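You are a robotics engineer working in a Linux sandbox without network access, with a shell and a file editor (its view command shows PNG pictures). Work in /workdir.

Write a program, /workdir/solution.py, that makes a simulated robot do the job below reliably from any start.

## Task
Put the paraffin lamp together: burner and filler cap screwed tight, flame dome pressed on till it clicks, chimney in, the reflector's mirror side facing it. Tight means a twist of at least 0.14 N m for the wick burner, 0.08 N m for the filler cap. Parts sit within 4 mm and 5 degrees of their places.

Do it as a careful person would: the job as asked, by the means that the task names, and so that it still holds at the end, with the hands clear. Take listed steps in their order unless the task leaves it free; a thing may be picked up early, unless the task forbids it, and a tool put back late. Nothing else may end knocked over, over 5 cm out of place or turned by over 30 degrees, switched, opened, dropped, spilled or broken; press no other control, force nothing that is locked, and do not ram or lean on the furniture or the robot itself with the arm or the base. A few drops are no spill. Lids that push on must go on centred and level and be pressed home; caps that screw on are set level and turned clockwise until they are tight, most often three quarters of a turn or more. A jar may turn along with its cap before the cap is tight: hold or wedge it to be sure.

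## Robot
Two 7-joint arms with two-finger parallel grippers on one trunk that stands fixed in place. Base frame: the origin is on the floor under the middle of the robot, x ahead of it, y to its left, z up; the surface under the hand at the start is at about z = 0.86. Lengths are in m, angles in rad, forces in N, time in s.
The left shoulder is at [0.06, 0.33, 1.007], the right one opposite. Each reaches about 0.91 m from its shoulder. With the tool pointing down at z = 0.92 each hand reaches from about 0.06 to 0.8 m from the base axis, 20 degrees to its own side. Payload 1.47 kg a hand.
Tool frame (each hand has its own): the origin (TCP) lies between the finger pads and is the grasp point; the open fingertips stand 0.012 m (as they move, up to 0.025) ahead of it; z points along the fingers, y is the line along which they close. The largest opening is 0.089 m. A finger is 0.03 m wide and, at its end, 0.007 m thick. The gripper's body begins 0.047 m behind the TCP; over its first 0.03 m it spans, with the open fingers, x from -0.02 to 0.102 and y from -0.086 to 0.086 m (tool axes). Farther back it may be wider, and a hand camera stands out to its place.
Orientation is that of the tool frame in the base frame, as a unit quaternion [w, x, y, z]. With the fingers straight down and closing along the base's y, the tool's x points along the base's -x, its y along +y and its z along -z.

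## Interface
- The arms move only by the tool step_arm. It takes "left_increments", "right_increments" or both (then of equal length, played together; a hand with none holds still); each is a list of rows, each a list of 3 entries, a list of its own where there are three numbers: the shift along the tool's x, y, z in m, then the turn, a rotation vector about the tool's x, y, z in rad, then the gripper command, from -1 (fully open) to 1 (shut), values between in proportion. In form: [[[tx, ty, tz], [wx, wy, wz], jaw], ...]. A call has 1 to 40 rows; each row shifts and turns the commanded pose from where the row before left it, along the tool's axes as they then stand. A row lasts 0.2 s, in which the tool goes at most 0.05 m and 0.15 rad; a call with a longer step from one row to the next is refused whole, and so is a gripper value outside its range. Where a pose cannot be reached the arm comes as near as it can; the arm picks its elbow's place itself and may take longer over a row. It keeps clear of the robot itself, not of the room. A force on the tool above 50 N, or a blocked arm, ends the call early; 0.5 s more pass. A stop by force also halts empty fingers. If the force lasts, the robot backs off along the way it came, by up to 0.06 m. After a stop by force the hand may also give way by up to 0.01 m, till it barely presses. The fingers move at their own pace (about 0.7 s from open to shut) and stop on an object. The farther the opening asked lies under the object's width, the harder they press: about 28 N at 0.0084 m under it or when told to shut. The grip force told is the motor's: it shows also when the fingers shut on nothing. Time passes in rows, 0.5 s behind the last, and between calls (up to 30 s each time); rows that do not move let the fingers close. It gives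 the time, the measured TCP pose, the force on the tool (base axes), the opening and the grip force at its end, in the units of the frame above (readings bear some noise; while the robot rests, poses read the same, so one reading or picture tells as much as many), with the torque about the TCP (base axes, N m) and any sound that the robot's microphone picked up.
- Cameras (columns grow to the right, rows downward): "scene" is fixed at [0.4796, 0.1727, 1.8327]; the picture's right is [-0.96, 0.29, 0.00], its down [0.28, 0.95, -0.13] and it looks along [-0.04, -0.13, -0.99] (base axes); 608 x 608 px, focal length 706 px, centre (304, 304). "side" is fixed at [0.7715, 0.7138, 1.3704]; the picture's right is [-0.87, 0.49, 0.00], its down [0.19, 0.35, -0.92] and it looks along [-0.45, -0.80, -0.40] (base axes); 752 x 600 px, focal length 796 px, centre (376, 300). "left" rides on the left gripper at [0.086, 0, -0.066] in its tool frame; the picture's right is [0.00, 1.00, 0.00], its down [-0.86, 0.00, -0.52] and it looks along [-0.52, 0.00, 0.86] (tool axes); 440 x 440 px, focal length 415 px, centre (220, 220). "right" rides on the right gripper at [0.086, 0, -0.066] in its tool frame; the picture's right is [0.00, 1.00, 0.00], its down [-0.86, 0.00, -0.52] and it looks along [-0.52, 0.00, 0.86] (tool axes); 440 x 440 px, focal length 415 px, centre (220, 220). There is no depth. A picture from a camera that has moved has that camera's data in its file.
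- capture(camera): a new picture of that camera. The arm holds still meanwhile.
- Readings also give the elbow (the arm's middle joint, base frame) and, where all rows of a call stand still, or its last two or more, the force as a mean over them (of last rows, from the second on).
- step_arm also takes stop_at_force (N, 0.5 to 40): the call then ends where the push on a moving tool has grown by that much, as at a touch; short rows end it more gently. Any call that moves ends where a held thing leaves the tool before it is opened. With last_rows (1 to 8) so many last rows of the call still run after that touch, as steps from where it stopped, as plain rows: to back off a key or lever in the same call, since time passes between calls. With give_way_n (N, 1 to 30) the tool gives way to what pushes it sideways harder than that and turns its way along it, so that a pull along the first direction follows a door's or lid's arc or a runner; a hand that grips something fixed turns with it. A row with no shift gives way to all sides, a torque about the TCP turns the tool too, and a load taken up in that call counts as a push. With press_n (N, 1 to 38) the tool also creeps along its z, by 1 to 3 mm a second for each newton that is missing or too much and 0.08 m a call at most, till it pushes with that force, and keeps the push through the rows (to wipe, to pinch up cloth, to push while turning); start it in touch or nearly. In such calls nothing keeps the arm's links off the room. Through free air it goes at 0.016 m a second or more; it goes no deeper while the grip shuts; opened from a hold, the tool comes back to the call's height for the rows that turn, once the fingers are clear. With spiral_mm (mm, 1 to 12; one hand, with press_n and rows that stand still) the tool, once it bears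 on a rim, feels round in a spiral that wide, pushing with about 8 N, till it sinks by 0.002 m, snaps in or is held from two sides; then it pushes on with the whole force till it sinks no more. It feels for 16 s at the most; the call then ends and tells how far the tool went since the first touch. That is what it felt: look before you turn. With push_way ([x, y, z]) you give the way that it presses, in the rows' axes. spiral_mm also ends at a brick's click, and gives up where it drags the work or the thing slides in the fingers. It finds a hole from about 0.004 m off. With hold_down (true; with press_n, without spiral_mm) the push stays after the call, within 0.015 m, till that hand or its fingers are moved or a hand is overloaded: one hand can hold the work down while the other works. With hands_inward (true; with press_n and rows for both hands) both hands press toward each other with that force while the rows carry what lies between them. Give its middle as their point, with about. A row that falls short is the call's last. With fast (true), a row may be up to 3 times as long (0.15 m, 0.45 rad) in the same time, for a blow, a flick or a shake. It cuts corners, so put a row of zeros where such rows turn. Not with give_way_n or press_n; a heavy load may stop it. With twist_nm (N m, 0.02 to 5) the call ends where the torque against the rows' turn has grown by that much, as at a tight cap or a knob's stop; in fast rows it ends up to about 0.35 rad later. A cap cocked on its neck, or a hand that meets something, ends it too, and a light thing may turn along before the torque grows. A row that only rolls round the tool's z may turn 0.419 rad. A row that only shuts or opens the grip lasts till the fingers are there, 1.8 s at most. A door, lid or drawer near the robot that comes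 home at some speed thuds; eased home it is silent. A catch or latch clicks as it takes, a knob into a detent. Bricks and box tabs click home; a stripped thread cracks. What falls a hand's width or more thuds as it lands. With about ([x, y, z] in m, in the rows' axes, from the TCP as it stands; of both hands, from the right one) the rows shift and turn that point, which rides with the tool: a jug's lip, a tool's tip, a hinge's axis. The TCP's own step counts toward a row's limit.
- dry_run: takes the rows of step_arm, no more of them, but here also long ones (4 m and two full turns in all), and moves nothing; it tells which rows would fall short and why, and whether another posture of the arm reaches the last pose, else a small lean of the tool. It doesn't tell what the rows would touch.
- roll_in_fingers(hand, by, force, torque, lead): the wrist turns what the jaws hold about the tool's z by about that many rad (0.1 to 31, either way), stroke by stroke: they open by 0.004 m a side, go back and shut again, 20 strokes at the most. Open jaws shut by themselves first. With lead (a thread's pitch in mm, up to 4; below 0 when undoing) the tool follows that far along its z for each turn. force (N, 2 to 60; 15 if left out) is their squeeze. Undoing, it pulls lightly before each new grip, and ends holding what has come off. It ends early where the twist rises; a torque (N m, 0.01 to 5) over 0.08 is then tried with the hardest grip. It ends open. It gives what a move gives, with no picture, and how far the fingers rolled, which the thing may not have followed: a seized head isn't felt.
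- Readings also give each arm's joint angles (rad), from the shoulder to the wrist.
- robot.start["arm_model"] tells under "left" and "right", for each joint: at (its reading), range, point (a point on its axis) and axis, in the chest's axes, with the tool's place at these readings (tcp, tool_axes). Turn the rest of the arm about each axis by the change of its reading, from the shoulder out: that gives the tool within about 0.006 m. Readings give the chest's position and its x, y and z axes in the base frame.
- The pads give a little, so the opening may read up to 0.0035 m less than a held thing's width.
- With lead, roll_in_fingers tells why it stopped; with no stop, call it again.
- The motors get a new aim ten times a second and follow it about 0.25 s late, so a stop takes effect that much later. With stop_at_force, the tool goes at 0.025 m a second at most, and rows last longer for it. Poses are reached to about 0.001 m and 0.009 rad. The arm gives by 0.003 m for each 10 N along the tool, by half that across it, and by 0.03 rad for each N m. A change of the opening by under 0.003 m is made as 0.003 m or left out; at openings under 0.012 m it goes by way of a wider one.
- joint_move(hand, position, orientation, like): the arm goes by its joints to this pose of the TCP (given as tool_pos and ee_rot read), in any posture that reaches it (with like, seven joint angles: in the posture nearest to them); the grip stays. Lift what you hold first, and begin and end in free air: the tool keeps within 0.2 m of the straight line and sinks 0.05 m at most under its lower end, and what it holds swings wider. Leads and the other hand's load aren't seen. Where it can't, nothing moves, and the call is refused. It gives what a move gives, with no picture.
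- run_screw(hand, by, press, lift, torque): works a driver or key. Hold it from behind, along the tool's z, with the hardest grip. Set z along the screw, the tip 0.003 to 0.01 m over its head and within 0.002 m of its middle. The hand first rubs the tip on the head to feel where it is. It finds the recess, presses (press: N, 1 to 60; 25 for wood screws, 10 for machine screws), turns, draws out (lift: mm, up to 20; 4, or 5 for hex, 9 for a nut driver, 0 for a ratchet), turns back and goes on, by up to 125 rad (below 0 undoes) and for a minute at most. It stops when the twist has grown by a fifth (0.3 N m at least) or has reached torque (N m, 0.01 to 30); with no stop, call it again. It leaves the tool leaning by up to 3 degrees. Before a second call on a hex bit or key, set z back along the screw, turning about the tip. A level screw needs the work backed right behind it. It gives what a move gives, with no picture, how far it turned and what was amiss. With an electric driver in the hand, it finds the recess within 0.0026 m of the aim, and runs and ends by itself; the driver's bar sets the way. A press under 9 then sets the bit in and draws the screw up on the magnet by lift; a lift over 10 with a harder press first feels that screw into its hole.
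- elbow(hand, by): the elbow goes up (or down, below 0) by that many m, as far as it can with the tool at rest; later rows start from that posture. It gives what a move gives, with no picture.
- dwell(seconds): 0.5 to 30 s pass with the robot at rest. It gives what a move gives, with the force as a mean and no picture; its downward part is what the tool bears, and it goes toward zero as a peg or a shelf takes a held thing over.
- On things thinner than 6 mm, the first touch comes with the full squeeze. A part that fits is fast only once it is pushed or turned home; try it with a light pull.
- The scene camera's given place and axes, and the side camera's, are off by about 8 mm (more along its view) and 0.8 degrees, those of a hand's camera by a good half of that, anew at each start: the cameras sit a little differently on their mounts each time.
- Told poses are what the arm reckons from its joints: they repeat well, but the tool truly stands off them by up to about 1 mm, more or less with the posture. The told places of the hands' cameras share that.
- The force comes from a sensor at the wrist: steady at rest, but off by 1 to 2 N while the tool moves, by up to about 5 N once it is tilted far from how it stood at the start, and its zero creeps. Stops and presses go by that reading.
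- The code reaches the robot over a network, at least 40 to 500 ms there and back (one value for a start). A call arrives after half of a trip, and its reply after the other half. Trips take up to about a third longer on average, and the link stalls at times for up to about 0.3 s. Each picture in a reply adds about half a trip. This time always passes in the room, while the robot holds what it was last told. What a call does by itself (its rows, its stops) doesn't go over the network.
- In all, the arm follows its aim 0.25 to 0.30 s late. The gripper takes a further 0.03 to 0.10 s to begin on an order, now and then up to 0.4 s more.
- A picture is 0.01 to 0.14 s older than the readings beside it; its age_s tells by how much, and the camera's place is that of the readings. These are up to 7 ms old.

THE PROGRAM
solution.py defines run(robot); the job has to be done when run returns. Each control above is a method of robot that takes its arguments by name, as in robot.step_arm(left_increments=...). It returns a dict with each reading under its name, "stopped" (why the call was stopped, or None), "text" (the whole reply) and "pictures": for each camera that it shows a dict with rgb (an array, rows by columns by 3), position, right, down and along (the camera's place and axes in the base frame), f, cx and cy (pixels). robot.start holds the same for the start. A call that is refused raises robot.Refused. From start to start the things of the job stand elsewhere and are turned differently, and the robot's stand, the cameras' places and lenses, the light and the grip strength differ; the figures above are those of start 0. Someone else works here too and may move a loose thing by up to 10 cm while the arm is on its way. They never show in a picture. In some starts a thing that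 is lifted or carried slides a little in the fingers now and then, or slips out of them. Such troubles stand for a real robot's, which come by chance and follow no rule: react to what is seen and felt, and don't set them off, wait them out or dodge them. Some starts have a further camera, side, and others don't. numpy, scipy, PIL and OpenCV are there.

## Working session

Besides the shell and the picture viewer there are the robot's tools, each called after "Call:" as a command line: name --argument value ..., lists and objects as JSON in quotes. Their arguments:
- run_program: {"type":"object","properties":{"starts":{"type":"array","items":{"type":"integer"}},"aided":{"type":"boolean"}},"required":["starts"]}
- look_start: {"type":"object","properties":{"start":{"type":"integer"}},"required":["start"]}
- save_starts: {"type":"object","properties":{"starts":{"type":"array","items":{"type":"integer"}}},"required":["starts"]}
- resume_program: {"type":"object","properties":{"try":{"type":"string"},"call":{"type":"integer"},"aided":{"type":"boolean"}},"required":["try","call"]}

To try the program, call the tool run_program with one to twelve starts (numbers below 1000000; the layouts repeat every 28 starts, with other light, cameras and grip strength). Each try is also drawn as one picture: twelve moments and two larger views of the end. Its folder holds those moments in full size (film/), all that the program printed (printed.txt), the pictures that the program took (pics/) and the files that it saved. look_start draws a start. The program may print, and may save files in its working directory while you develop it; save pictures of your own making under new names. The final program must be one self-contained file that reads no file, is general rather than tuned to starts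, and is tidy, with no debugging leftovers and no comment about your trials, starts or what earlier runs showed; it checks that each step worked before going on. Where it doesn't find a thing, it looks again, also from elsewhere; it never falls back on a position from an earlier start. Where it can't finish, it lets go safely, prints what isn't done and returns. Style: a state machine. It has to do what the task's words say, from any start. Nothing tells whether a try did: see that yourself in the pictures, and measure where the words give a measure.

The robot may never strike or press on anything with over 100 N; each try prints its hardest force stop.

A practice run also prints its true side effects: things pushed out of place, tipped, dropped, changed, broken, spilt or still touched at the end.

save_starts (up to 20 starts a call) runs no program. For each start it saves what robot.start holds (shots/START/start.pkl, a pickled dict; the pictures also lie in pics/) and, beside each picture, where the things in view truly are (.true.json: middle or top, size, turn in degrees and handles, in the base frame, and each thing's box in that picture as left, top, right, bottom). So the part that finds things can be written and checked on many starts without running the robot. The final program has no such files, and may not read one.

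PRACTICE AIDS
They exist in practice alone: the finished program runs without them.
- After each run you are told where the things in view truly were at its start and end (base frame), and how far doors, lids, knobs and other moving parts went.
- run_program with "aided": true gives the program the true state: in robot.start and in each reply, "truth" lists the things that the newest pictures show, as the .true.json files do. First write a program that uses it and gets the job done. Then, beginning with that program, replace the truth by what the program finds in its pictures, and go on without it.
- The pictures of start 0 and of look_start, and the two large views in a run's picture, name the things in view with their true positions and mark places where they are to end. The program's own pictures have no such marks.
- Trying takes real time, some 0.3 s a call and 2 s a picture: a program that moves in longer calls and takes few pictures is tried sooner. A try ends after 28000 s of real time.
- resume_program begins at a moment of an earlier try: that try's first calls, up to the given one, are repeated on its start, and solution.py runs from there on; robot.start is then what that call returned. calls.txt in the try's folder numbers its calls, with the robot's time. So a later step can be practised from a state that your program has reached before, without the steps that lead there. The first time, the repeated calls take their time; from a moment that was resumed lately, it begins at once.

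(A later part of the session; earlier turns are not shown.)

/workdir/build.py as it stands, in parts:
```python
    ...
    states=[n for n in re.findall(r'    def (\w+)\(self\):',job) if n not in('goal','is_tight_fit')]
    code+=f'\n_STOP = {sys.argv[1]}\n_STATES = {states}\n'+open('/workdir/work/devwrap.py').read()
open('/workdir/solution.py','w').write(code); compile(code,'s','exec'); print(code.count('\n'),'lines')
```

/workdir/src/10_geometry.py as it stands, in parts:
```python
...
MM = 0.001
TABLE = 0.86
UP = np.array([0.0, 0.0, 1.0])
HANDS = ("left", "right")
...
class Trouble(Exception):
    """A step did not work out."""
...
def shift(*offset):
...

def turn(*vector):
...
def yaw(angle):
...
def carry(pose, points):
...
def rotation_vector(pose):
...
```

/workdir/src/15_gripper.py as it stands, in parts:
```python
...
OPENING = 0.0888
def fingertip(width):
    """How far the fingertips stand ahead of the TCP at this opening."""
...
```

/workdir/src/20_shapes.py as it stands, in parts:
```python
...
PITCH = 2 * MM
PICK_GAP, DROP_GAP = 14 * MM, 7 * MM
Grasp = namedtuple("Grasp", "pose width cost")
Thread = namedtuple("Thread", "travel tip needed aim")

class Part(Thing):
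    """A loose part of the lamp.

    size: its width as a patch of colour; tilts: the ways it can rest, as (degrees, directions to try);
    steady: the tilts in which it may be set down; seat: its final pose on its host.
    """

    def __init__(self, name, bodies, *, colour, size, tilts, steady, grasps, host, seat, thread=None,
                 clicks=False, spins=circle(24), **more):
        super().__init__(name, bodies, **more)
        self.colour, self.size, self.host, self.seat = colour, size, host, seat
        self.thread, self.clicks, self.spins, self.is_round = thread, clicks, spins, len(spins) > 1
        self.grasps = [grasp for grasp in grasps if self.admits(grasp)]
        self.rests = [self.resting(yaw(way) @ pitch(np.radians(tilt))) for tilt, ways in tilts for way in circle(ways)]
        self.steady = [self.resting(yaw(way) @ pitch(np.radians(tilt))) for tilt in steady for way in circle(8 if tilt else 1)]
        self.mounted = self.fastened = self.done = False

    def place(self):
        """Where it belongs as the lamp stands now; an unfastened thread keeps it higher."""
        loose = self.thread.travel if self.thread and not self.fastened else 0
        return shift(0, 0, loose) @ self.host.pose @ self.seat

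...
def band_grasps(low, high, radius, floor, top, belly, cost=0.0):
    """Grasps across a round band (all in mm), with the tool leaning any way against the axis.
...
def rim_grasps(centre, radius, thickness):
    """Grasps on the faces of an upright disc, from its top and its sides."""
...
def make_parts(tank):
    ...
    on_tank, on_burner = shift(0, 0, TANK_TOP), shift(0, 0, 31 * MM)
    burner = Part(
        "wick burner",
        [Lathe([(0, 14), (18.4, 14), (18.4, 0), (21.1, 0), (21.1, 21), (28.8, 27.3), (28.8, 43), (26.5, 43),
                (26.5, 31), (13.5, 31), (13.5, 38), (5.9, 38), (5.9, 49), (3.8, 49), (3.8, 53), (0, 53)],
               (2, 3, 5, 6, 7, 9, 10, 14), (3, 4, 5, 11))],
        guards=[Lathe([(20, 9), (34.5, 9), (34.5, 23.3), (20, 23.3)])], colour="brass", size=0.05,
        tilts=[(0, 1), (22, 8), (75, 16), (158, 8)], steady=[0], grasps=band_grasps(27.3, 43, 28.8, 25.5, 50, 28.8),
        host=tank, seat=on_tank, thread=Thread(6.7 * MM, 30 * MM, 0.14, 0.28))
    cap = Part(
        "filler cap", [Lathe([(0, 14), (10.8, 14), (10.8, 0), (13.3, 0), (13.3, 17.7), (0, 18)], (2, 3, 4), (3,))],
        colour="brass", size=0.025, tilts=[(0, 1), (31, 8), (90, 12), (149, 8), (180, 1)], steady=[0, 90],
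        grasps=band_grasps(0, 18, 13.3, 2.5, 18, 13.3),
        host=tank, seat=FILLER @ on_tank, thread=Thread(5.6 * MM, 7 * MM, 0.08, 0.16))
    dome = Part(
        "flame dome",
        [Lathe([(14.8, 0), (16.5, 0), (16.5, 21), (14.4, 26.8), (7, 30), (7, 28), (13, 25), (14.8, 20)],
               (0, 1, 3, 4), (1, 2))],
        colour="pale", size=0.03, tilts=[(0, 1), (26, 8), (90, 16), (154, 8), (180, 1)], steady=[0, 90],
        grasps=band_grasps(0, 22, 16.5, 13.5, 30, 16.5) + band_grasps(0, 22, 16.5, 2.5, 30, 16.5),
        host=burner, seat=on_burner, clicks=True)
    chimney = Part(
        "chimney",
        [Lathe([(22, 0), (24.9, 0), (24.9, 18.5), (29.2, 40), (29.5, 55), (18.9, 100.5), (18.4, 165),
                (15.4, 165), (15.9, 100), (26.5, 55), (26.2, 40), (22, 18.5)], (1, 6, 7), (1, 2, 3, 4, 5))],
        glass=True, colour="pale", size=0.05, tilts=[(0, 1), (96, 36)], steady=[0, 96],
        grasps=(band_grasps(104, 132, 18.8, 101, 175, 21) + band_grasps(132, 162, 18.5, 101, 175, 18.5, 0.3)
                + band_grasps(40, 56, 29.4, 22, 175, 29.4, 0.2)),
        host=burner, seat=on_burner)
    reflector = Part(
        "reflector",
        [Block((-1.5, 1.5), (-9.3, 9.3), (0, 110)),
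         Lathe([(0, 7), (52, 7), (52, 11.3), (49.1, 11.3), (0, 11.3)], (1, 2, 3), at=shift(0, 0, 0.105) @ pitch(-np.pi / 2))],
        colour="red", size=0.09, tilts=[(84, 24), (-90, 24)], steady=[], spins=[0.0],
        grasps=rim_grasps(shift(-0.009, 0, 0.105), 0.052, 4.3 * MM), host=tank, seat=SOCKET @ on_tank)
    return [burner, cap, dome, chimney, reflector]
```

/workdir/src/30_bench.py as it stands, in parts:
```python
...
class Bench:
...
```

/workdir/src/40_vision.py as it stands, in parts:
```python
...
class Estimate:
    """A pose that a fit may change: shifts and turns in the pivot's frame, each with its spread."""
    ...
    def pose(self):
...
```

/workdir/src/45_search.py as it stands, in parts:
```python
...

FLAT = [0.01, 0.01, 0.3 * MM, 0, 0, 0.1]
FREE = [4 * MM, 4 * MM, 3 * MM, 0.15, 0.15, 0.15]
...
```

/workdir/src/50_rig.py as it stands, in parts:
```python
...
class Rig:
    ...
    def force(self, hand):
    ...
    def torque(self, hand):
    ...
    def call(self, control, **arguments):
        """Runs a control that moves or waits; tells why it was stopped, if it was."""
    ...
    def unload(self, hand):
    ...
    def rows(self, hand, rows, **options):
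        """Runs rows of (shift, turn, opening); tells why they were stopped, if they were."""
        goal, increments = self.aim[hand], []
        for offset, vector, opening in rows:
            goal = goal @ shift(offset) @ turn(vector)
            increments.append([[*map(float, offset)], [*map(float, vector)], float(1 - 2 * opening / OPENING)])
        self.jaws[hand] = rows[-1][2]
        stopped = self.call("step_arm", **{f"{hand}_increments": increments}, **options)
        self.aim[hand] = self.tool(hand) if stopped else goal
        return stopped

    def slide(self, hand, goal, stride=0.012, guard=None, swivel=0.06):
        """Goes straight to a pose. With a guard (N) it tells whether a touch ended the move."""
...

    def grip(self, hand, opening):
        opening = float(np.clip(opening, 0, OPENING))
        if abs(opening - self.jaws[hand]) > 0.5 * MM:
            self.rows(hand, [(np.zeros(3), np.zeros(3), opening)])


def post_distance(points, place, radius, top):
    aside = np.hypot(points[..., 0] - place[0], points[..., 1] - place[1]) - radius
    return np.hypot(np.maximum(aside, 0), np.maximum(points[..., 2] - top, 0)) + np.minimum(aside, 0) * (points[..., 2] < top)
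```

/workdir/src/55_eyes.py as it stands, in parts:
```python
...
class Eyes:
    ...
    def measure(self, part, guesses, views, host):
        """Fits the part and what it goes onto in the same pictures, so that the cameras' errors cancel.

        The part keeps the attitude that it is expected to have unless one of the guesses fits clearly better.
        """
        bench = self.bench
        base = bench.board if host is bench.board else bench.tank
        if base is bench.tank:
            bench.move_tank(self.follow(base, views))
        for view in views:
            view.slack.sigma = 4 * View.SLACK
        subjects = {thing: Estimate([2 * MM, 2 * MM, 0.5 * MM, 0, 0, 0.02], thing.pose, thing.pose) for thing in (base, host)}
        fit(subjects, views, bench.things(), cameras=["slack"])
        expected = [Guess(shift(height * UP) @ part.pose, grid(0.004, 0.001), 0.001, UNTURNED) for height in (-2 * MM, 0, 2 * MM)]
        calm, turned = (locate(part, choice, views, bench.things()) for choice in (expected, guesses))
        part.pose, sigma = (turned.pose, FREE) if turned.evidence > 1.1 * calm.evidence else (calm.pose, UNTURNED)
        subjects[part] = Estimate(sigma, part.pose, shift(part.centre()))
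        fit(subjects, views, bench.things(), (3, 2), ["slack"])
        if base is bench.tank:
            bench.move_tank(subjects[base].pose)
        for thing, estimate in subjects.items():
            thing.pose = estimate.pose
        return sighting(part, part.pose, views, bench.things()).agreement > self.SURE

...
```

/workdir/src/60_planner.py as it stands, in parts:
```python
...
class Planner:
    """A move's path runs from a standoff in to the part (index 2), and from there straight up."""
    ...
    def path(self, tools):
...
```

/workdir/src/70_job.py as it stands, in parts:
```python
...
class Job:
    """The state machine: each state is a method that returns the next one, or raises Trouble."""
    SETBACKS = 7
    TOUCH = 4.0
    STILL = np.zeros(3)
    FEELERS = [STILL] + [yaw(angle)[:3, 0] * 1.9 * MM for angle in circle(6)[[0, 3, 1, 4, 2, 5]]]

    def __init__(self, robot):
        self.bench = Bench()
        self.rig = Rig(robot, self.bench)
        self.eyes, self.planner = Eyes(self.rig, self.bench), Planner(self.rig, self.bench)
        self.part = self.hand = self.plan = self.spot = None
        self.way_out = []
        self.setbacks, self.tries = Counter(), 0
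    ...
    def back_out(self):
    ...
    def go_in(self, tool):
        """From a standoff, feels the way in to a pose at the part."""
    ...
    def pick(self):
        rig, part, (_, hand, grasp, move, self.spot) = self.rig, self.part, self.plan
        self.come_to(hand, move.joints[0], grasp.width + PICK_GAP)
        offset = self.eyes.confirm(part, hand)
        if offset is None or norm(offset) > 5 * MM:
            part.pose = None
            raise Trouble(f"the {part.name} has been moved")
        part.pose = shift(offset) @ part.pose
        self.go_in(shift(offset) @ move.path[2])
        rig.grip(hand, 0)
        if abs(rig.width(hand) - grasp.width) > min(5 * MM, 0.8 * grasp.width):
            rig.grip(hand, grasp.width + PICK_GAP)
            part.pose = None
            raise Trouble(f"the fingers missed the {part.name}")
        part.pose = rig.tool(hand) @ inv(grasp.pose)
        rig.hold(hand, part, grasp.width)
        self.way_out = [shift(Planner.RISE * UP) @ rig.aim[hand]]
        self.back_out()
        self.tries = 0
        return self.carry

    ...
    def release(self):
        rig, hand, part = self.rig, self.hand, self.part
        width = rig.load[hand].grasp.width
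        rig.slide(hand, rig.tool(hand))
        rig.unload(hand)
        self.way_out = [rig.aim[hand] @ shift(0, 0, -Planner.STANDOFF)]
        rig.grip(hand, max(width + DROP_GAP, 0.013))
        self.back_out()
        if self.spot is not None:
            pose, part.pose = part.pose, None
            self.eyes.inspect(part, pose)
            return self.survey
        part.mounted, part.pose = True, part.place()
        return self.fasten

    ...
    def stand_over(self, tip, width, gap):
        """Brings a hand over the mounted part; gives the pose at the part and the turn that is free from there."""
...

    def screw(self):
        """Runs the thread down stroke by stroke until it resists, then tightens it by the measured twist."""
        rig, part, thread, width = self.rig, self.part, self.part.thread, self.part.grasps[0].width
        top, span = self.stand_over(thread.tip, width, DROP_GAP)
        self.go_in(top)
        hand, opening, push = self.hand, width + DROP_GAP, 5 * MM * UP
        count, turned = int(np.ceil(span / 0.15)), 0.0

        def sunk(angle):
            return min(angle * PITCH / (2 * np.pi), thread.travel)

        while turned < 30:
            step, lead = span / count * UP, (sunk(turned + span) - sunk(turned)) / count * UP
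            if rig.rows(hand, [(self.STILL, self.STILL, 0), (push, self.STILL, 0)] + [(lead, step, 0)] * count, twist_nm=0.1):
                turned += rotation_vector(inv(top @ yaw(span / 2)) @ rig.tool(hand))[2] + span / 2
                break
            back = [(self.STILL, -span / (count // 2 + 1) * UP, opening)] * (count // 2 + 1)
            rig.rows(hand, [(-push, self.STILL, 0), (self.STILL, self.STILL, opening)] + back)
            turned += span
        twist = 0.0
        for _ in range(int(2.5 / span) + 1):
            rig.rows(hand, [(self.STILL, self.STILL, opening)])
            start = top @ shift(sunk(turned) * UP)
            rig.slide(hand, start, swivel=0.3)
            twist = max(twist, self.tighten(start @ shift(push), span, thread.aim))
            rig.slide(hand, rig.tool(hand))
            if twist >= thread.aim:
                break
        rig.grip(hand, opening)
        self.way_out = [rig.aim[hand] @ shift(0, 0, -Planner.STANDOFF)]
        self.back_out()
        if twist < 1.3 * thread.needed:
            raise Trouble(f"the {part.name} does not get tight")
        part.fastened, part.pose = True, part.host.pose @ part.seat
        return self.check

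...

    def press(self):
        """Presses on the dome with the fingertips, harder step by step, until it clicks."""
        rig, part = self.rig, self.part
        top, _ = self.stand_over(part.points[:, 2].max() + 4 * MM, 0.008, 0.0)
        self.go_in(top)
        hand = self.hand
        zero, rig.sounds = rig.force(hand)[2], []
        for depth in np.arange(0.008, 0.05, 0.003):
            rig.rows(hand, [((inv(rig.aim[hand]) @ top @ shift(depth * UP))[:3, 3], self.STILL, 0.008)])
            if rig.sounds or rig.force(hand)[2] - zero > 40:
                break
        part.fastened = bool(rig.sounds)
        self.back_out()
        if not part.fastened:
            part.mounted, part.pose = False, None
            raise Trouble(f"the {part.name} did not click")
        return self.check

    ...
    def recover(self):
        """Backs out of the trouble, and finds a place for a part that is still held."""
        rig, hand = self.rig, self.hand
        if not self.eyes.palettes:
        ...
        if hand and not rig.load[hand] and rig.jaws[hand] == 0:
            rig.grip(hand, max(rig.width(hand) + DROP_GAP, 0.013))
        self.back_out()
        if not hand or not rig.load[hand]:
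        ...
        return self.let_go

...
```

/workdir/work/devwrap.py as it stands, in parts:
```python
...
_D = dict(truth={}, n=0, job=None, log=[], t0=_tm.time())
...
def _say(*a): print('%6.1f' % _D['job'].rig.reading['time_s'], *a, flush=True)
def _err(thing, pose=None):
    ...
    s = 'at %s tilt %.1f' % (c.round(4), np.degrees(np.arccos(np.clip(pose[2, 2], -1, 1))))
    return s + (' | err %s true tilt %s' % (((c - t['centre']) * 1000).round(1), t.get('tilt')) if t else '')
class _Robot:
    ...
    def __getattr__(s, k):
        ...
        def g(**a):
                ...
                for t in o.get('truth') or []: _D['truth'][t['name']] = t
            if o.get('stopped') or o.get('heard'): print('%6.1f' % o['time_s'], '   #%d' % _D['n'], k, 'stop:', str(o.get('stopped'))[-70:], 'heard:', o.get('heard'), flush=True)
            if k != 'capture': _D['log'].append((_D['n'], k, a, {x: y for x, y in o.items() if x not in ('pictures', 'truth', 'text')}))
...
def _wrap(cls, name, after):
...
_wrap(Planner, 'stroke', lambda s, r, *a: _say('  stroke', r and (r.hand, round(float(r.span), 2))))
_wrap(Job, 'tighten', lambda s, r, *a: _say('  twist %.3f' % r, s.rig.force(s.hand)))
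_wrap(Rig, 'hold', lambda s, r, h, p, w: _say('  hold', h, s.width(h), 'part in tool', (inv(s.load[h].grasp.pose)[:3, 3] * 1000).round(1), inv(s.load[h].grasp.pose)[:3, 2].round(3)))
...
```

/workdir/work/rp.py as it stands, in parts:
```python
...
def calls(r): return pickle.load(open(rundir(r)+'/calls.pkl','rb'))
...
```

```bash
cd /workdir; cut -c1-210 runs/014_start6/printed.txt | sed 's/step_arm stop: ommanded.*/TOUCH/; s/true tilt/tt/g' | sed -n '12,100p'
```

```text
 163.0 CHOOSE wick burner #80 (200 s real)
 163.0   plan ('right', 0.8, 'tool tilt 0', 'lean 0', 0.0576, None)
 163.0 PICK wick burner #80 (202 s real)
 175.1   confirm #85 [ 1.5 -0.7 -1.4] at [ 0.5088 -0.2683  0.8885] tilt 0.4 | err [0.8 1.7 2.5] tt 0
 181.6   hold right 0.0572 part in tool [ 0.   0.  47.4] [-0. -0. -1.]
 183.1 CARRY wick burner #89 (224 s real)
 187.4 ALIGN wick burner #91 (232 s real)
 210.7   measure True [(93, 0.61), (98, 0.58), (102, 0.64)] misfit [ 2.6 52.1  0.3] at [ 0.5472 -0.0239  1.0052] tilt 0.3 | err [-0.8 -2.9  0.2] tt 1 | tank  err [-1.7 -0.4 -0.8] tt 0
 210.7   hold right 0.0572 part in tool [-1.2  0.8 47.4] [-0. -0. -1.]
 210.7 LOWER wick burner #102 (288 s real)
 220.9    #104 TOUCH
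 220.9 RELEASE wick burner #104 (306 s real)
 220.9   height 0.3 [0.  0.2 0.1]
 224.8 FASTEN wick burner #107 (313 s real)
 224.8 SCREW wick burner #107 (313 s real)
 224.8   stroke ('right', 4.6)
 296.3    #125 step_arm stop: e grew by the amount asked; the commanded pose is now the measured one heard: None
 303.9   twist 0.750 [-1.4 -1.4  5.4]
 307.8 CHECK wick burner #135 (483 s real)
 319.3   measure True [(139, 0.61), (143, 0.6)] misfit [0.1 1.3 0. ] at [ 0.5474 -0.024   0.9539] tilt 0.0 | err [ 0.4 -2.  -0.1] tt 0 | tank  err [-0.6  0.9 -1.3] tt 0
 319.3 SURVEY wick burner #143 (500 s real)
 327.9 CHOOSE filler cap #147 (509 s real)
 327.9   plan ('right', 2.2, 'tool tilt 1', 'lean 0', 0.0266, None)
 327.9 PICK filler cap #147 (511 s real)
 339.8   confirm #153 [ 1.3 -0.5  0.1] at [ 0.4834 -0.1798  0.8796] tilt 1.0 | err [-0.6  0.2 -1.4] tt 0
 346.5   hold right 0.0267 part in tool [ 0.   0.  31.8] [-0. -0. -1.]
 348.1 CARRY filler cap #157 (534 s real)
 349.7 ALIGN filler cap #158 (538 s real)
 362.4   measure True [(160, 0.51), (164, 0.47), (167, 0.5)] misfit [ 0.7 49.9  0.1] at [ 0.5474 -0.0814  0.9856] tilt 0.1 | err [ 0.4  0.6 -0.4] tt 1 | tank  err [-0.   2.3 -0.7] tt 0
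 362.4   hold right 0.0267 part in tool [ 0.6  0.6 31.7] [-0. -0. -1.]
 362.4 LOWER filler cap #167 (565 s real)
 369.9    #169 TOUCH
 369.9 RELEASE filler cap #169 (579 s real)
 369.9   height -1.3 [ 0.5 -0.8  0.4]
 373.7 FASTEN filler cap #172 (585 s real)
 373.7 SCREW filler cap #172 (585 s real)
 373.7   stroke ('right', 0.9)
 484.5    #220 step_arm stop: e grew by the amount asked; the commanded pose is now the measured one heard: None
 490.1   twist 0.250 [-3.2 -2.3  7. ]
 494.2 CHECK filler cap #228 (834 s real)
 505.9   measure True [(232, 0.51), (236, 0.61)] misfit [0.1 0.6 0. ] at [ 0.5473 -0.0815  0.9359] tilt 0.0 | err [ 0.3  1.5 -0.1] tt 0 | tank  err [ 0.2  1.4 -1. ] tt 0
 505.9 SURVEY filler cap #236 (850 s real)
 512.7 CHOOSE flame dome #240 (858 s real)
 512.7   plan ('right', 2.4, 'tool tilt 16', 'lean 15', 0.033, None)
 512.7 PICK flame dome #240 (861 s real)
 524.3   confirm #245 [ 1.4  0.8 -0.1] at [ 0.6624 -0.16    0.8881] tilt 0.6 | err [-1.6  0.   1.1] tt 0
 531.2   hold right 0.0289 part in tool [-17.3  -0.   42.6] [ 0.259  0.    -0.966]
 532.8 CARRY flame dome #249 (885 s real)
 535.6 ALIGN flame dome #251 (890 s real)
 565.7   measure True [(253, 0.58), (259, 0.6), (264, 0.59)] misfit [ 0.3 40.2  0.1] at [ 0.5473 -0.023   1.0134] tilt 0.1 | err [-0.7  1.  -0.6] tt 1 | tank  err [-0.6  1.7 -1.6] tt 0
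 565.7   hold right 0.0284 part in tool [-18.6  -0.7  46.1] [ 0.259  0.    -0.966]
 565.7 LOWER flame dome #264 (952 s real)
 573.9    #266 TOUCH
 573.9 RELEASE flame dome #266 (965 s real)
 573.9   height 0.7 [-0.1  0.6  0.6]
 577.8 FASTEN flame dome #269 (971 s real)
 577.8 PRESS flame dome #269 (971 s real)
 577.8   stroke ('right', 4.6)
 601.0    #284 step_arm stop: None heard: snap
 603.2 CHECK flame dome #285 (1006 s real)
 615.7   measure True [(289, 0.72), (293, 0.65)] misfit [ 0.2 -1.6  0. ] at [ 0.548  -0.024   0.9712] tilt 0.0 | err [-0.  -0.  -1.8] tt 0 | tank  err [ 0.2  0.  -1.8] tt 0
 615.7 SURVEY flame dome #293 (1022 s real)
 623.8 CHOOSE chimney #297 (1031 s real)
 623.8   plan ('right', 0.5, 'tool tilt 30', 'lean 30', 0.0376, None)
 623.8 PICK chimney #297 (1038 s real)
 641.6   confirm #303 [ 1.4  1.3 -0.1] at [0.4561 0.1476 0.9548] tilt 0.3 | err [-1.9 -1.4  0.8] tt 0
 648.2   hold right 0.0373 part in tool [-64.  -0. 113.] [ 0.5    0.    -0.866]
 649.7 CARRY chimney #307 (1065 s real)
 652.6 ALIGN chimney #309 (1069 s real)
 671.1   measure True [(311, 0.51), (315, 0.3), (321, 0.58)] misfit [ 1.2 44.1  0.2] at [ 0.5472 -0.0249  1.0825] tilt 0.2 | err [-1.8  0.1 -2.5] tt 1 | tank  err [-0.  -0.1 -3.9] tt 0
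 671.1   hold right 0.0373 part in tool [-65.5   0.6 115.2] [ 0.5    0.    -0.866]
 671.1 LOWER chimney #321 (1106 s real)
 678.6    #323 TOUCH
 681.0    #325 TOUCH
 684.6    #327 TOUCH
 684.6 RELEASE chimney #327 (1131 s real)
 684.6   height -0.8 [ 0.3  0.4 -0.2]
 688.6 FASTEN chimney #330 (1137 s real)
 688.6 CHECK chimney #330 (1137 s real)
 712.9   measure True [(339, 0.47), (343, 0.6)] misfit [ 0.8 -0.9  0. ] at [ 0.5478 -0.0235  1.0383] tilt 0.0 | err [-0.2  0.5 -1.7] tt 0 | tank  err [ 0.3  0.4 -2.9] tt 0
 712.9 SURVEY chimney #343 (1168 s real)
 720.7 CHOOSE reflector #347 (1177 s real)
 720.7   plan ('left', 0.7, 'tool tilt 31', 'lean 31', 0.0043, None)
 720.7 PICK reflector #347 (1177 s real)
 728.2   confirm #352 [ 1.6  5.2 -0. ] at [0.6434 0.1287 0.9517] tilt 1.4 | err [-2.6 -1.3  1.7] tt 2
Setback: the reflector has been moved.
 728.2 RECOVER reflector #352 (1185 s real)
 728.2 SURVEY reflector #352 (1185 s real)
 752.1   shows reflector True [(361, 0.38), (364, 0.72)] at [0.6432 0.1301 0.9501] tilt 1.8 | err [-2.8  0.1  0.1] tt 2
```

View /workdir/runs/014_start6/film.png

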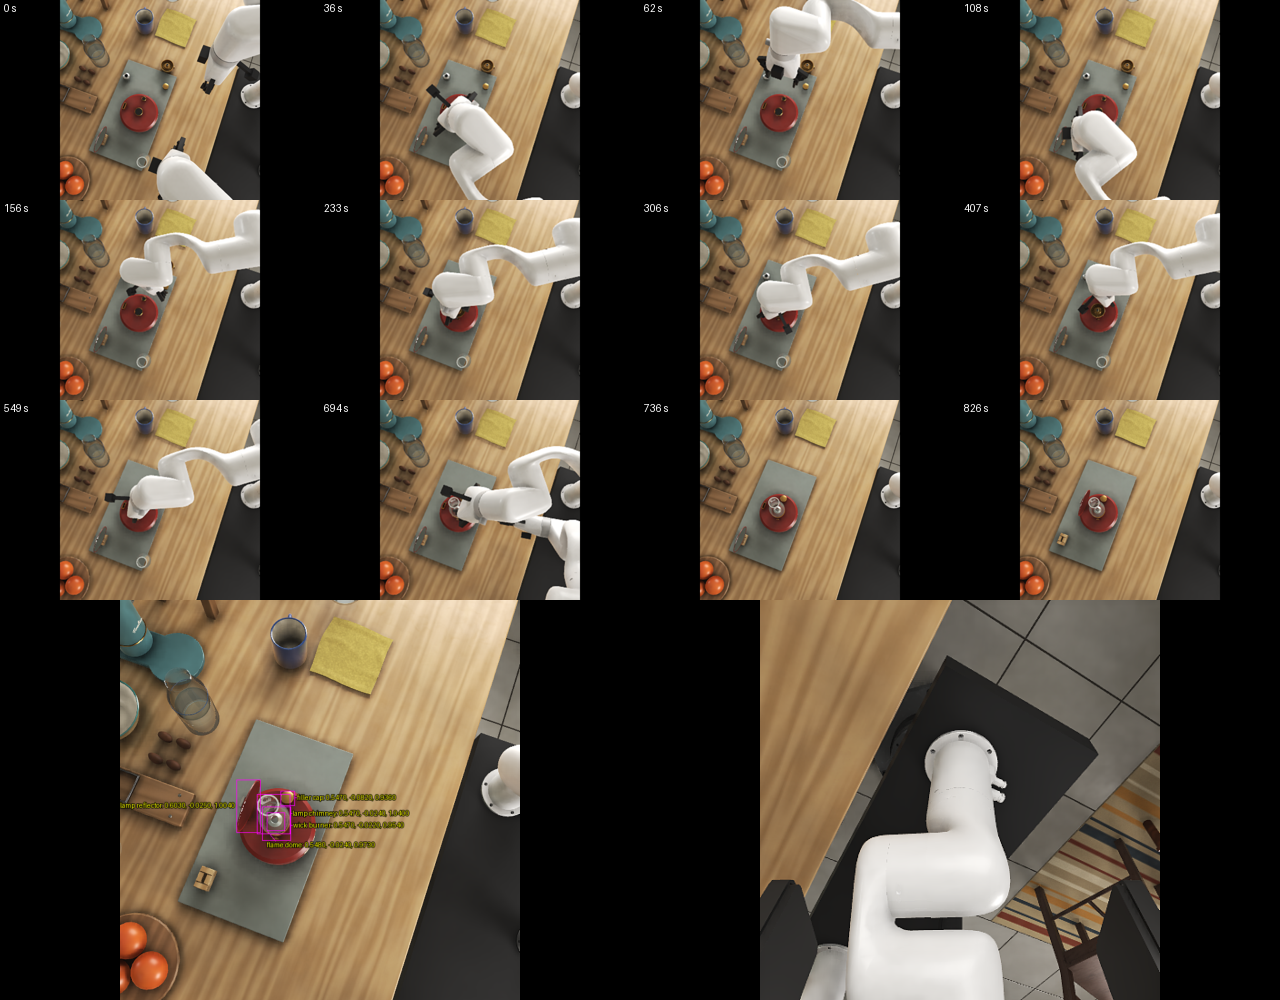

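```bash
cd /workdir/work; sed -i "s|def rundir(r): .*|def rundir(r): return sorted(glob.glob('/workdir/runs/%s'%(r.replace('_','_start') if '_' in r else r+'*')))[0]|" rp.py; cat > t.py <<'E'
from rp import *
def tool(o,h):
    w,x,y,z=o[h+'_ee_rot']; return shift(o[h+'_tool_pos'])@turn(Rotation.from_quat([x,y,z,w]).as_rotvec())
for r,h,lo,hi in (('014_6','right',121,134),('014_6','right',218,227),('014_0','right',120,150),('014_6','right',272,286)):
  print(r)
  for n,k,a,o in calls(r):
    if lo<=n<=hi and k=='step_arm':
        h='left' if 'left_increments' in a else 'right'
        print(n,round(o['time_s'],1),h,len(a[h+'_increments']),'j7',o[h+'_joint angles'][6],o[h+'_tool_pos'],o[h+'_wrist_force'],o[h+'_wrist_torque'],o[h+'_gripper_width'],str(o['stopped'])[:110])
E
OMP_NUM_THREADS=1 python t.py; grep -n "STROKE" ../runs/008_start6/printed.txt | cut -c1-200 | sed -n 4,12p
```

```text
014_6
121 277.0 right 33 j7 2.15 [0.5474, -0.0238, 0.9832] [-1.6, -0.1, 5.9] [-0.07, 0.11, 0.02] 0.0575 None
122 281.6 right 18 j7 -2.3 [0.5474, -0.0238, 0.9853] [-0.4, 0.4, 0.0] [-0.03, -0.05, 0.0] 0.0648 None
123 289.9 right 33 j7 2.147 [0.5476, -0.0238, 0.9837] [-1.4, -1.1, 6.1] [-0.14, 0.08, 0.06] 0.0567 None
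124 294.4 right 18 j7 -2.288 [0.5473, -0.0236, 0.9852] [-0.1, 0.1, -0.3] [-0.01, -0.01, -0.02] 0.0648 None
125 296.3 right 33 j7 -2.136 [0.5473, -0.0237, 0.9852] [-0.4, 0.1, 0.5] [0.0, 0.0, -0.11] 0.0572 stopped in row 5 (right hand): the torque grew by the amount asked; the commanded pose is now the measured one
126 297.5 right 1 j7 -2.142 [0.5473, -0.0237, 0.9851] [0.0, 0.1, -0.1] [-0.01, 0.01, 0.0] 0.0645 None
127 298.4 right 1 j7 -2.288 [0.547, -0.0235, 0.9785] [-0.4, 0.1, 0.1] [-0.01, -0.05, 0.0] 0.0645 None
128 300.1 right 1 j7 -2.288 [0.5467, -0.0235, 0.9782] [-0.3, 0.2, -0.2] [-0.06, -0.04, -0.02] 0.0572 None
129 301.1 right 1 j7 -2.176 [0.5467, -0.0234, 0.9781] [-2.3, -1.6, 7.2] [-0.12, 0.09, 0.19] 0.0572 None
130 302.0 right 1 j7 -2.061 [0.5471, -0.0235, 0.9777] [-2.4, -1.2, 6.8] [-0.1, 0.07, 0.22] 0.0567 None
131 303.0 right 1 j7 -1.944 [0.5471, -0.0234, 0.9776] [-1.6, -1.4, 7.2] [-0.14, 0.14, 0.24] 0.0567 None
132 303.9 right 1 j7 -1.84 [0.5471, -0.0235, 0.9769] [-1.4, -1.4, 5.4] [-0.11, 0.02, 0.75] 0.0572 None
133 304.9 right 1 j7 -1.841 [0.5471, -0.0235, 0.977] [-0.5, 0.2, 2.3] [-0.06, -0.03, 0.05] 0.0572 None
134 306.1 right 1 j7 -1.845 [0.5471, -0.0235, 0.9768] [0.2, 0.2, 0.0] [-0.04, 0.02, 0.0] 0.0645 None
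014_6
218 479.6 right 8 j7 -0.675 [0.5472, -0.0824, 0.9642] [-3.3, -1.3, 7.2] [-0.07, 0.13, 0.01] 0.0267 None
219 482.0 right 6 j7 -1.557 [0.5471, -0.0824, 0.9637] [-0.1, 0.0, -0.4] [0.01, -0.02, 0.0] 0.0332 None
220 484.5 right 8 j7 -0.895 [0.547, -0.0825, 0.9637] [-0.6, 0.4, 0.1] [-0.01, -0.02, -0.11] 0.0265 stopped in row 8 (right hand): the torque grew by the amount asked; the commanded pose is now the measured one
221 485.6 right 1 j7 -0.904 [0.547, -0.0825, 0.9635] [0.1, 0.2, -0.2] [-0.01, 0.02, -0.01] 0.0335 None
222 487.0 right 3 j7 -1.553 [0.5475, -0.0823, 0.9588] [-0.3, 0.5, -0.4] [-0.04, -0.04, 0.01] 0.0335 None
223 488.2 right 1 j7 -1.552 [0.5476, -0.0824, 0.9586] [-0.5, 0.0, -0.1] [-0.04, -0.01, 0.01] 0.0267 None
224 489.2 right 1 j7 -1.438 [0.5475, -0.0825, 0.9586] [-3.4, -1.9, 7.1] [-0.09, 0.13, 0.16] 0.0267 None
225 490.1 right 1 j7 -1.321 [0.5474, -0.0823, 0.9584] [-3.2, -2.3, 7.0] [-0.08, 0.05, 0.26] 0.0267 None
226 491.1 right 1 j7 -1.325 [0.5474, -0.0823, 0.9584] [-0.2, 0.0, 0.0] [-0.04, -0.03, -0.11] 0.0267 None
227 492.3 right 1 j7 -1.325 [0.5473, -0.0823, 0.9584] [-0.1, 0.3, -0.5] [-0.04, 0.0, 0.0] 0.034 None
014_0
120 238.3 left 33 j7 -2.265 [0.4963, 0.0743, 0.9839] [-3.5, -0.1, 7.0] [0.05, 0.03, 0.02] 0.0571 None
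121 242.7 left 18 j7 2.314 [0.4963, 0.0748, 0.9857] [-0.3, 0.1, 0.3] [-0.03, -0.04, -0.01] 0.0644 None
122 250.5 left 33 j7 -2.264 [0.4971, 0.0744, 0.9842] [-3.0, 1.4, 6.9] [0.04, -0.03, 0.05] 0.0577 None
123 254.9 left 18 j7 2.316 [0.4969, 0.0755, 0.9855] [-0.6, 0.2, 0.5] [-0.03, -0.08, -0.01] 0.0647 None
124 256.6 left 33 j7 2.182 [0.4971, 0.0751, 0.9859] [-0.8, 1.0, 0.9] [-0.06, -0.12, -0.11] 0.0571 stopped in row 5 (left hand): the torque grew by the amount asked; the commanded pose is now the measured one
125 257.6 left 1 j7 2.182 [0.497, 0.0751, 0.9858] [-0.9, 0.4, 0.5] [-0.06, -0.12, -0.01] 0.0644 None
126 258.3 left 1 j7 2.314 [0.4976, 0.0749, 0.9792] [-0.3, 0.1, 0.4] [-0.02, -0.05, -0.01] 0.0644 None
127 259.9 left 1 j7 2.314 [0.4971, 0.0752, 0.9788] [-0.5, 0.5, 0.7] [-0.03, -0.08, -0.01] 0.0577 None
128 260.7 left 1 j7 2.199 [0.4972, 0.0752, 0.9787] [-3.3, 3.7, 8.4] [0.01, 0.09, 0.19] 0.0577 None
129 261.5 left 1 j7 2.087 [0.4973, 0.0752, 0.9787] [-3.0, 3.7, 8.5] [0.04, 0.12, 0.24] 0.0577 None
130 262.4 left 1 j7 1.972 [0.4974, 0.0744, 0.9783] [-2.2, 1.9, 8.2] [0.05, 0.1, 0.45] 0.0577 None
131 263.2 left 1 j7 1.97 [0.4974, 0.0745, 0.9783] [-0.4, 0.7, 1.4] [-0.04, -0.08, 0.05] 0.0577 None
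132 264.2 left 1 j7 1.97 [0.4973, 0.0745, 0.9782] [-0.4, 0.1, 0.5] [-0.02, -0.06, 0.0] 0.0647 None
133 265.8 left 5 j7 1.967 [0.4978, 0.0744, 1.0378] [-0.4, 0.2, 0.2] [-0.03, -0.05, -0.01] 0.0647 None
134 267.3 left 1 j7 1.967 [0.4978, 0.0742, 1.038] [-0.3, 0.5, 0.4] [-0.07, -0.05, 0.0] 0.0887 None
146 288.7 left 1 j7 0.017 [0.1711, 0.5235, 1.2582] [-0.7, 0.5, 0.2] [-0.07, -0.1, 0.01] 0.0409 None
014_6
272 584.1 right 1 j7 0.389 [0.5386, -0.0256, 1.0654] [0.0, 0.3, -0.3] [-0.03, 0.01, 0.0] 0.0081 None
277 591.8 right 1 j7 -2.288 [0.548, -0.0241, 1.0765] [0.0, 0.3, -0.2] [-0.04, 0.01, -0.01] 0.0081 None
278 595.1 right 13 j7 -2.288 [0.5484, -0.024, 1.0172] [0.0, 0.2, 0.0] [-0.02, 0.01, 0.01] 0.0081 None
279 596.1 right 1 j7 -2.288 [0.5488, -0.0239, 1.0132] [-0.6, 0.1, 5.4] [-0.06, -0.01, 0.0] 0.0081 None
280 597.1 right 1 j7 -2.286 [0.549, -0.0238, 1.0131] [-2.0, -0.8, 9.1] [-0.09, 0.03, 0.0] 0.0081 None
281 598.0 right 1 j7 -2.286 [0.5489, -0.0238, 1.0129] [-2.1, -1.1, 12.8] [-0.1, 0.03, 0.0] 0.0081 None
282 599.0 right 1 j7 -2.286 [0.549, -0.0237, 1.0128] [-3.2, -1.9, 17.0] [-0.14, 0.1, 0.0] 0.0081 None
283 600.0 right 1 j7 -2.286 [0.5492, -0.0237, 1.0127] [-3.5, -2.3, 19.1] [-0.17, 0.14, 0.0] 0.0084 None
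284 601.0 right 1 j7 -2.286 [0.5484, -0.0236, 1.0117] [-6.8, -4.0, 22.3] [-0.22, 0.19, -0.01] 0.0089 None
285 603.2 right 7 j7 -2.297 [0.5484, -0.0238, 1.077] [-0.2, 0.5, -0.4] [-0.07, -0.03, 0.0] 0.0081 None
286 605.2 right 1 j7 -2.297 [0.5482, -0.0239, 1.0774] [-0.4, 0.5, -0.2] [-0.08, -0.04, 0.0] 0.0883 None
```

```bash
cd /workdir; cat > work/ed.py <<'E'
def sub(f,a,b):
    s=open('/workdir/src/'+f).read(); assert s.count(a)==1,(f,a,s.count(a)); open('/workdir/src/'+f,'w').write(s.replace(a,b))
def cut(f,a,b,new):
    s=open('/workdir/src/'+f).read(); assert s.count(a)==1,(f,a,s.count(a)); i=s.index(a); k=s.index(b,i+1) if b else len(s); open('/workdir/src/'+f,'w').write(s[:i]+new+s[k:])
E
cd work; python - <<'E'
from ed import *
cut('70_job.py','    def screw(self):','    def press(self):','''    def screw(self):
        """Runs the thread down stroke by stroke until it resists, then tightens it by the measured twist."""
        rig, part, thread, width = self.rig, self.part, self.part.thread, self.part.grasps[0].width
        top, span = self.stand_over(thread.tip, width, DROP_GAP)
        self.go_in(top)
        hand, push, turned, twist = self.hand, shift(5 * MM * UP), 0.0, 0.0

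        def sunk(angle):
            return min(angle * PITCH / (2 * np.pi), thread.travel) * UP

        while turned < 30 and twist < thread.aim:
            start, zero, angle = top @ shift(sunk(turned)), rig.torque(hand)[2], 0.0
            rig.wind_back(hand, start, width + DROP_GAP)
            if twist < self.RESISTS:
                angle = rig.wind(hand, push[:3, 3], sunk(turned + span) - sunk(turned), span, self.RESISTS)
            else:
                rig.grip(hand, 0)
            for _ in range(25):
                if angle > span - 0.02 or twist >= thread.aim:
                    break
                angle += 0.035
                rig.slide(hand, top @ shift(sunk(turned + angle)) @ push @ yaw(angle))
                twist = rig.torque(hand)[2] - zero
            turned += angle
        rig.relax(hand, width + DROP_GAP)
        self.way_out = [rig.aim[hand] @ shift(0, 0, -Planner.STANDOFF)]
        self.back_out()
        if twist < 1.4 * thread.needed:
            raise Trouble(f"the {part.name} does not get tight")
        part.fastened, part.pose = True, part.host.pose @ part.seat
        return self.check

''')
sub('70_job.py','''    TOUCH = 4.0
''','''    TOUCH, RESISTS = 4.0, 0.1
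''')
sub('70_job.py','''        rig.slide(hand, rig.tool(hand))
        rig.unload(hand)
        self.way_out = [rig.aim[hand] @ shift(0, 0, -Planner.STANDOFF)]
        rig.grip(hand, max(width + DROP_GAP, 0.013))
''','''        rig.unload(hand)
        rig.relax(hand, max(width + DROP_GAP, 0.015))
        self.way_out = [rig.aim[hand] @ shift(0, 0, -Planner.STANDOFF)]
''')
sub('70_job.py','''    STILL = np.zeros(3)
''','')
s=open('/workdir/src/70_job.py').read().replace('self.STILL','STILL'); open('/workdir/src/70_job.py','w').write(s)
sub('70_job.py','''        self.go_in(shift(offset) @ move.path[2])''','''        self.go_in(shift(offset) @ move.path[2])''')
sub('70_job.py','''        if offset is None or norm(offset) > 5 * MM:
            part.pose = None
            raise Trouble(f"the {part.name} has been moved")
''','''        if offset is None or norm(offset) > 8 * MM:
            part.pose = None
            raise Trouble(f"the {part.name} has been moved")
        closing = move.path[2][:3, 1]
        offset = (offset @ closing) * closing * [1, 1, 0]
''')
sub('70_job.py','''            rig.grip(hand, max(rig.width(hand) + DROP_GAP, 0.013))''','''            rig.relax(hand, max(rig.width(hand) + DROP_GAP, 0.015))''')
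sub('10_geometry.py','UP = np.array([0.0, 0.0, 1.0])','UP, STILL = np.array([0.0, 0.0, 1.0]), np.zeros(3)')
cut('50_rig.py','    def grip(self','def post_distance','''    def grip(self, hand, opening):
        opening = float(np.clip(opening, 0, OPENING))
        if abs(opening - self.jaws[hand]) > 0.5 * MM:
            self.rows(hand, [(STILL, STILL, opening)])

    def easing(self, hand, opening):
        """Rows that take any push and twist off the tool and then open the fingers."""
        step = inv(self.aim[hand]) @ self.tool(hand)
        return [(step[:3, 3], rotation_vector(step), self.jaws[hand]), (STILL, STILL, opening)]

    def relax(self, hand, opening):
        self.rows(hand, self.easing(hand, opening))

    def wind(self, hand, push, lead, span, twist):
        """Grips, pushes, and rolls clockwise until the twist has grown by that much; tells how far it rolled."""
        count, middle = int(np.ceil(span / 0.15)), self.aim[hand] @ yaw(span / 2)
        rows = [(STILL, STILL, 0), (push, STILL, 0)] + [(lead / count, span / count * UP, 0)] * count
        if self.rows(hand, rows, twist_nm=twist):
            return span / 2 + rotation_vector(inv(middle) @ self.tool(hand))[2]
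        return span

    def wind_back(self, hand, goal, opening):
        """Lets go, and rolls anticlockwise to a pose on the same axis."""
        angle = (rotation_vector(inv(goal) @ self.tool(hand))[2] + 0.5) % (2 * np.pi) - 0.5
        count, rest = int(abs(angle) / 0.3) + 1, inv(self.tool(hand) @ yaw(-angle)) @ goal
        self.rows(hand, self.easing(hand, opening) + [(STILL, -angle / count * UP, opening)] * count
                  + [(rest[:3, 3], rotation_vector(rest), opening)])


''')
sub('50_rig.py','''        stopped = self.call("step_arm", **{f"{hand}_increments": increments}, **options)
''','''        try:
            stopped = self.call("step_arm", **{f"{hand}_increments": increments}, **options)
        except self.robot.Refused as refusal:
            raise Trouble(f"the {hand} arm refused a move: {refusal}") from refusal
''')
sub('45_search.py','FLAT = [0.01, 0.01, 0.3 * MM, 0, 0, 0.1]','FLAT = [0.01, 0.01, 0, 0, 0, 0.1]')
sub('55_eyes.py','''{thing: Estimate([2 * MM, 2 * MM, 0.5 * MM, 0, 0, 0.02], thing.pose, thing.pose) for''','''{thing: Estimate([2 * MM, 2 * MM, 0, 0, 0, 0.02], thing.pose, thing.pose) for''')
# shapes
sub('20_shapes.py','''        """Where it belongs as the lamp stands now; an unfastened thread keeps it higher."""
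        loose = self.thread.travel if self.thread and not self.fastened else 0
        return shift(0, 0, loose) @ self.host.pose @ self.seat''','''        """Where it belongs as the lamp stands now."""
        return shift(0, 0, 0 if self.fastened else self.travel) @ self.host.pose @ self.seat''')
sub('20_shapes.py','''seat: its final pose on its host.''','''seat: its final pose on its host;
    travel: how much higher it stands until it is fastened.''')
sub('20_shapes.py','''host, seat, thread=None,
                 clicks''','''host, seat, travel=0.0, thread=None,
                 clicks''')
sub('20_shapes.py','self.colour, self.size, self.host, self.seat = colour, size, host, seat','self.colour, self.size, self.host, self.seat, self.travel = colour, size, host, seat, travel')
sub('20_shapes.py','"travel tip needed aim"','"tip needed aim"')
sub('20_shapes.py','thread=Thread(6.7 * MM, 30','travel=6.7 * MM, thread=Thread(30')
sub('20_shapes.py','thread=Thread(5.6 * MM, 7','travel=5.6 * MM, thread=Thread(7')
sub('70_job.py','thread.travel','part.travel')
sub('20_shapes.py','band_grasps(0, 22, 16.5, 13.5, 30, 16.5) + band_grasps(0, 22, 16.5, 2.5, 30, 16.5)','band_grasps(0, 20, 16.5, 12, 30, 16.5) + band_grasps(0, 20, 16.5, 2.5, 30, 16.5)')
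sub('20_shapes.py','seat=on_burner, clicks=True','seat=on_burner, travel=2 * MM, clicks=True')
sub('20_shapes.py','rim_grasps(shift(-0.009, 0, 0.105), 0.052, 4.3 * MM)','rim_grasps(shift(-0.0075, 0, 0.105), 0.052, 6.5 * MM)')
s=open('devwrap.py').read()
s=s.replace("_wrap(Job, 'tighten', lambda s, r, *a: _say('  twist %.3f' % r, s.rig.force(s.hand)))","_wrap(Rig, 'relax', lambda s, r, h, o: _D['state'] == 'screw' and _say('  twists', [x[3][h + '_wrist_torque'][2] for x in _D['log'][-16:]]))")
s=s.replace("str(o.get('stopped'))[-70:]","('TOUCH' if 'as was asked' in str(o.get('stopped')) else 'TWIST' if 'torque grew' in str(o.get('stopped')) else o.get('stopped'))").replace("' | err %s true tilt %s'","' | err %s tt %s'")
open('devwrap.py','w').write(s)
E
cat > t.py <<'E'
from rp import *
b=Bench()
for p in b.parts[:3]:
    print(p.name)
    for g in p.grasps:
        P=inv(g.pose); a=P[:3,2]; tipz=fingertip(g.width)
        lean=np.degrees(np.arctan2(-g.pose[0,2],-g.pose[2,2]))
        if lean<-1: continue
        tip=carry(g.pose,np.array([0,0,tipz]))[0]*1000
        print('   lean %4.0f tip x %5.1f z %5.1f cost %.2f'%(lean,tip[0],tip[2],g.cost),end='|' )
    print()
E
OMP_NUM_THREADS=1 python t.py
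```

```text
wick burner
   lean  150 tip x -11.0 z  39.2 cost 0.34|   lean  150 tip x -11.0 z  35.1 cost 0.68|   lean  135 tip x -11.0 z  36.1 cost 0.33|   lean  135 tip x -11.0 z  32.1 cost 0.67|   lean  120 tip x -10.0 z  33.1 cost 0.37|   lean  120 tip x -10.0 z  29.2 cost 0.73|   lean  105 tip x  -9.0 z  32.1 cost 0.29|   lean  105 tip x  -9.0 z  28.2 cost 0.64|   lean   90 tip x -12.0 z  41.1 cost 0.35|   lean   90 tip x -12.0 z  45.2 cost 0.71|   lean   75 tip x  -9.0 z  41.1 cost 0.55|   lean   75 tip x  -9.0 z  45.2 cost 0.90|   lean   60 tip x -10.0 z  39.2 cost 0.55|   lean   60 tip x -10.0 z  43.1 cost 0.91|   lean   45 tip x -11.0 z  37.2 cost 0.58|   lean   45 tip x -11.0 z  41.1 cost 0.94|   lean   30 tip x -11.0 z  34.1 cost 0.59|   lean   30 tip x -11.0 z  38.2 cost 0.95|   lean   15 tip x  -9.0 z  30.1 cost 0.51|   lean   15 tip x  -9.0 z  34.1 cost 0.87|   lean   -0 tip x   0.0 z  26.1 cost 0.34|   lean   -0 tip x   0.0 z  30.1 cost 0.70|
filler cap
   lean  150 tip x -11.0 z   7.0 cost 0.86|   lean  150 tip x   3.0 z   7.0 cost 1.41|   lean  150 tip x -11.0 z   3.0 cost 1.17|   lean  135 tip x -11.0 z   4.0 cost 0.84|   lean  135 tip x -11.0 z   0.0 cost 1.16|   lean  120 tip x -10.0 z   2.0 cost 0.82|   lean  120 tip x  -3.0 z   2.0 cost 1.41|   lean  120 tip x -10.0 z  -2.0 cost 1.13|   lean  105 tip x  -9.0 z   0.0 cost 0.82|   lean  105 tip x  -6.0 z   0.0 cost 1.02|   lean  105 tip x  -9.0 z  -4.0 cost 1.13|   lean  105 tip x  -6.0 z  -4.0 cost 1.23|   lean   90 tip x -12.0 z  18.0 cost 0.64|   lean   90 tip x -10.0 z  18.0 cost 0.64|   lean   90 tip x -12.0 z  22.0 cost 0.96|   lean   90 tip x -10.0 z  22.0 cost 0.96|   lean   75 tip x  -9.0 z  18.0 cost 0.82|   lean   75 tip x  -6.0 z  18.0 cost 1.02|   lean   75 tip x  -9.0 z  22.0 cost 1.13|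   lean   75 tip x  -6.0 z  22.0 cost 1.23|   lean   60 tip x -10.0 z  16.0 cost 0.82|   lean   60 tip x  -3.0 z  16.0 cost 1.41|   lean   60 tip x -10.0 z  20.0 cost 1.13|   lean   45 tip x -11.0 z  14.0 cost 0.84|   lean   45 tip x -11.0 z  18.0 cost 1.16|   lean   30 tip x -11.0 z  11.0 cost 0.86|   lean   30 tip x   3.0 z  11.0 cost 1.41|   lean   30 tip x -11.0 z  15.0 cost 1.17|   lean   15 tip x  -9.0 z   7.0 cost 0.78|   lean   15 tip x   5.0 z   7.0 cost 1.08|   lean   15 tip x  -9.0 z  11.0 cost 1.10|   lean   15 tip x   5.0 z  11.0 cost 1.37|   lean   -0 tip x   0.0 z   3.0 cost 0.63|   lean   -0 tip x   0.0 z   7.0 cost 0.95|
flame dome
   lean  150 tip x -10.0 z  19.0 cost 0.14|   lean  150 tip x   0.0 z  19.0 cost 0.56|   lean  150 tip x -11.0 z  15.0 cost 0.35|   lean  150 tip x   0.0 z  15.0 cost 0.78|   lean  135 tip x -11.0 z  16.0 cost 0.13|   lean  135 tip x  -3.0 z  16.0 cost 0.61|   lean  135 tip x -11.0 z  12.0 cost 0.35|   lean  135 tip x  -3.0 z  12.0 cost 0.84|   lean  120 tip x -10.0 z  14.0 cost 0.10|   lean  120 tip x  -6.0 z  14.0 cost 0.41|   lean  120 tip x -10.0 z  10.0 cost 0.32|   lean  120 tip x  -6.0 z  10.0 cost 0.62|   lean  105 tip x -10.0 z  12.0 cost 0.14|   lean  105 tip x  -9.0 z  12.0 cost 0.14|   lean  105 tip x  -9.0 z   8.0 cost 0.32|   lean   90 tip x -12.0 z  28.0 cost 1.30|   lean   75 tip x  -8.0 z  27.0 cost 1.36|   lean   60 tip x  -9.0 z  26.0 cost 1.41|   lean   45 tip x -11.0 z  23.0 cost 1.39|   lean   30 tip x -11.0 z  20.0 cost 1.39|   lean   15 tip x -11.0 z  17.0 cost 1.40|   lean   -0 tip x   0.0 z  13.0 cost 1.29|   lean  150 tip x -10.0 z  19.0 cost 0.14|   lean  150 tip x   0.0 z  19.0 cost 0.56|   lean  150 tip x -11.0 z  15.0 cost 0.35|   lean  150 tip x   0.0 z  15.0 cost 0.78|   lean  135 tip x -11.0 z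  16.0 cost 0.13|   lean  135 tip x  -3.0 z  16.0 cost 0.61|   lean  135 tip x -11.0 z  12.0 cost 0.35|   lean  135 tip x  -3.0 z  12.0 cost 0.84|   lean  120 tip x -10.0 z  14.0 cost 0.10|   lean  120 tip x  -6.0 z  14.0 cost 0.41|   lean  120 tip x -10.0 z  10.0 cost 0.32|   lean  120 tip x  -6.0 z  10.0 cost 0.62|   lean  105 tip x -10.0 z  12.0 cost 0.14|   lean  105 tip x  -9.0 z  12.0 cost 0.14|   lean  105 tip x  -9.0 z   8.0 cost 0.32|   lean   90 tip x -12.0 z  18.0 cost 0.59|   lean   90 tip x -12.0 z  23.0 cost 0.94|   lean   75 tip x  -9.0 z  18.0 cost 0.74|   lean   75 tip x  -9.0 z  22.0 cost 1.03|   lean   60 tip x -10.0 z  16.0 cost 0.75|   lean   60 tip x  -6.0 z  16.0 cost 1.05|   lean   60 tip x -10.0 z  20.0 cost 1.03|   lean   60 tip x  -6.0 z  20.0 cost 1.29|   lean   45 tip x -11.0 z  14.0 cost 0.77|   lean   45 tip x  -3.0 z  14.0 cost 1.25|   lean   45 tip x -11.0 z  18.0 cost 1.06|   lean   45 tip x  -3.0 z  18.0 cost 1.47|   lean   30 tip x -11.0 z  11.0 cost 0.78|   lean   30 tip x   0.0 z  11.0 cost 1.18|   lean   30 tip x -11.0 z  15.0 cost 1.06|   lean   30 tip x   0.0 z  15.0 cost 1.44|   lean   15 tip x  -9.0 z   7.0 cost 0.71|   lean   15 tip x   1.0 z   7.0 cost 0.89|   lean   15 tip x  -9.0 z  11.0 cost 0.99|   lean   15 tip x   1.0 z  11.0 cost 1.17|   lean   -0 tip x   0.0 z   3.0 cost 0.57|   lean   -0 tip x   0.0 z   7.0 cost 0.85|
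```

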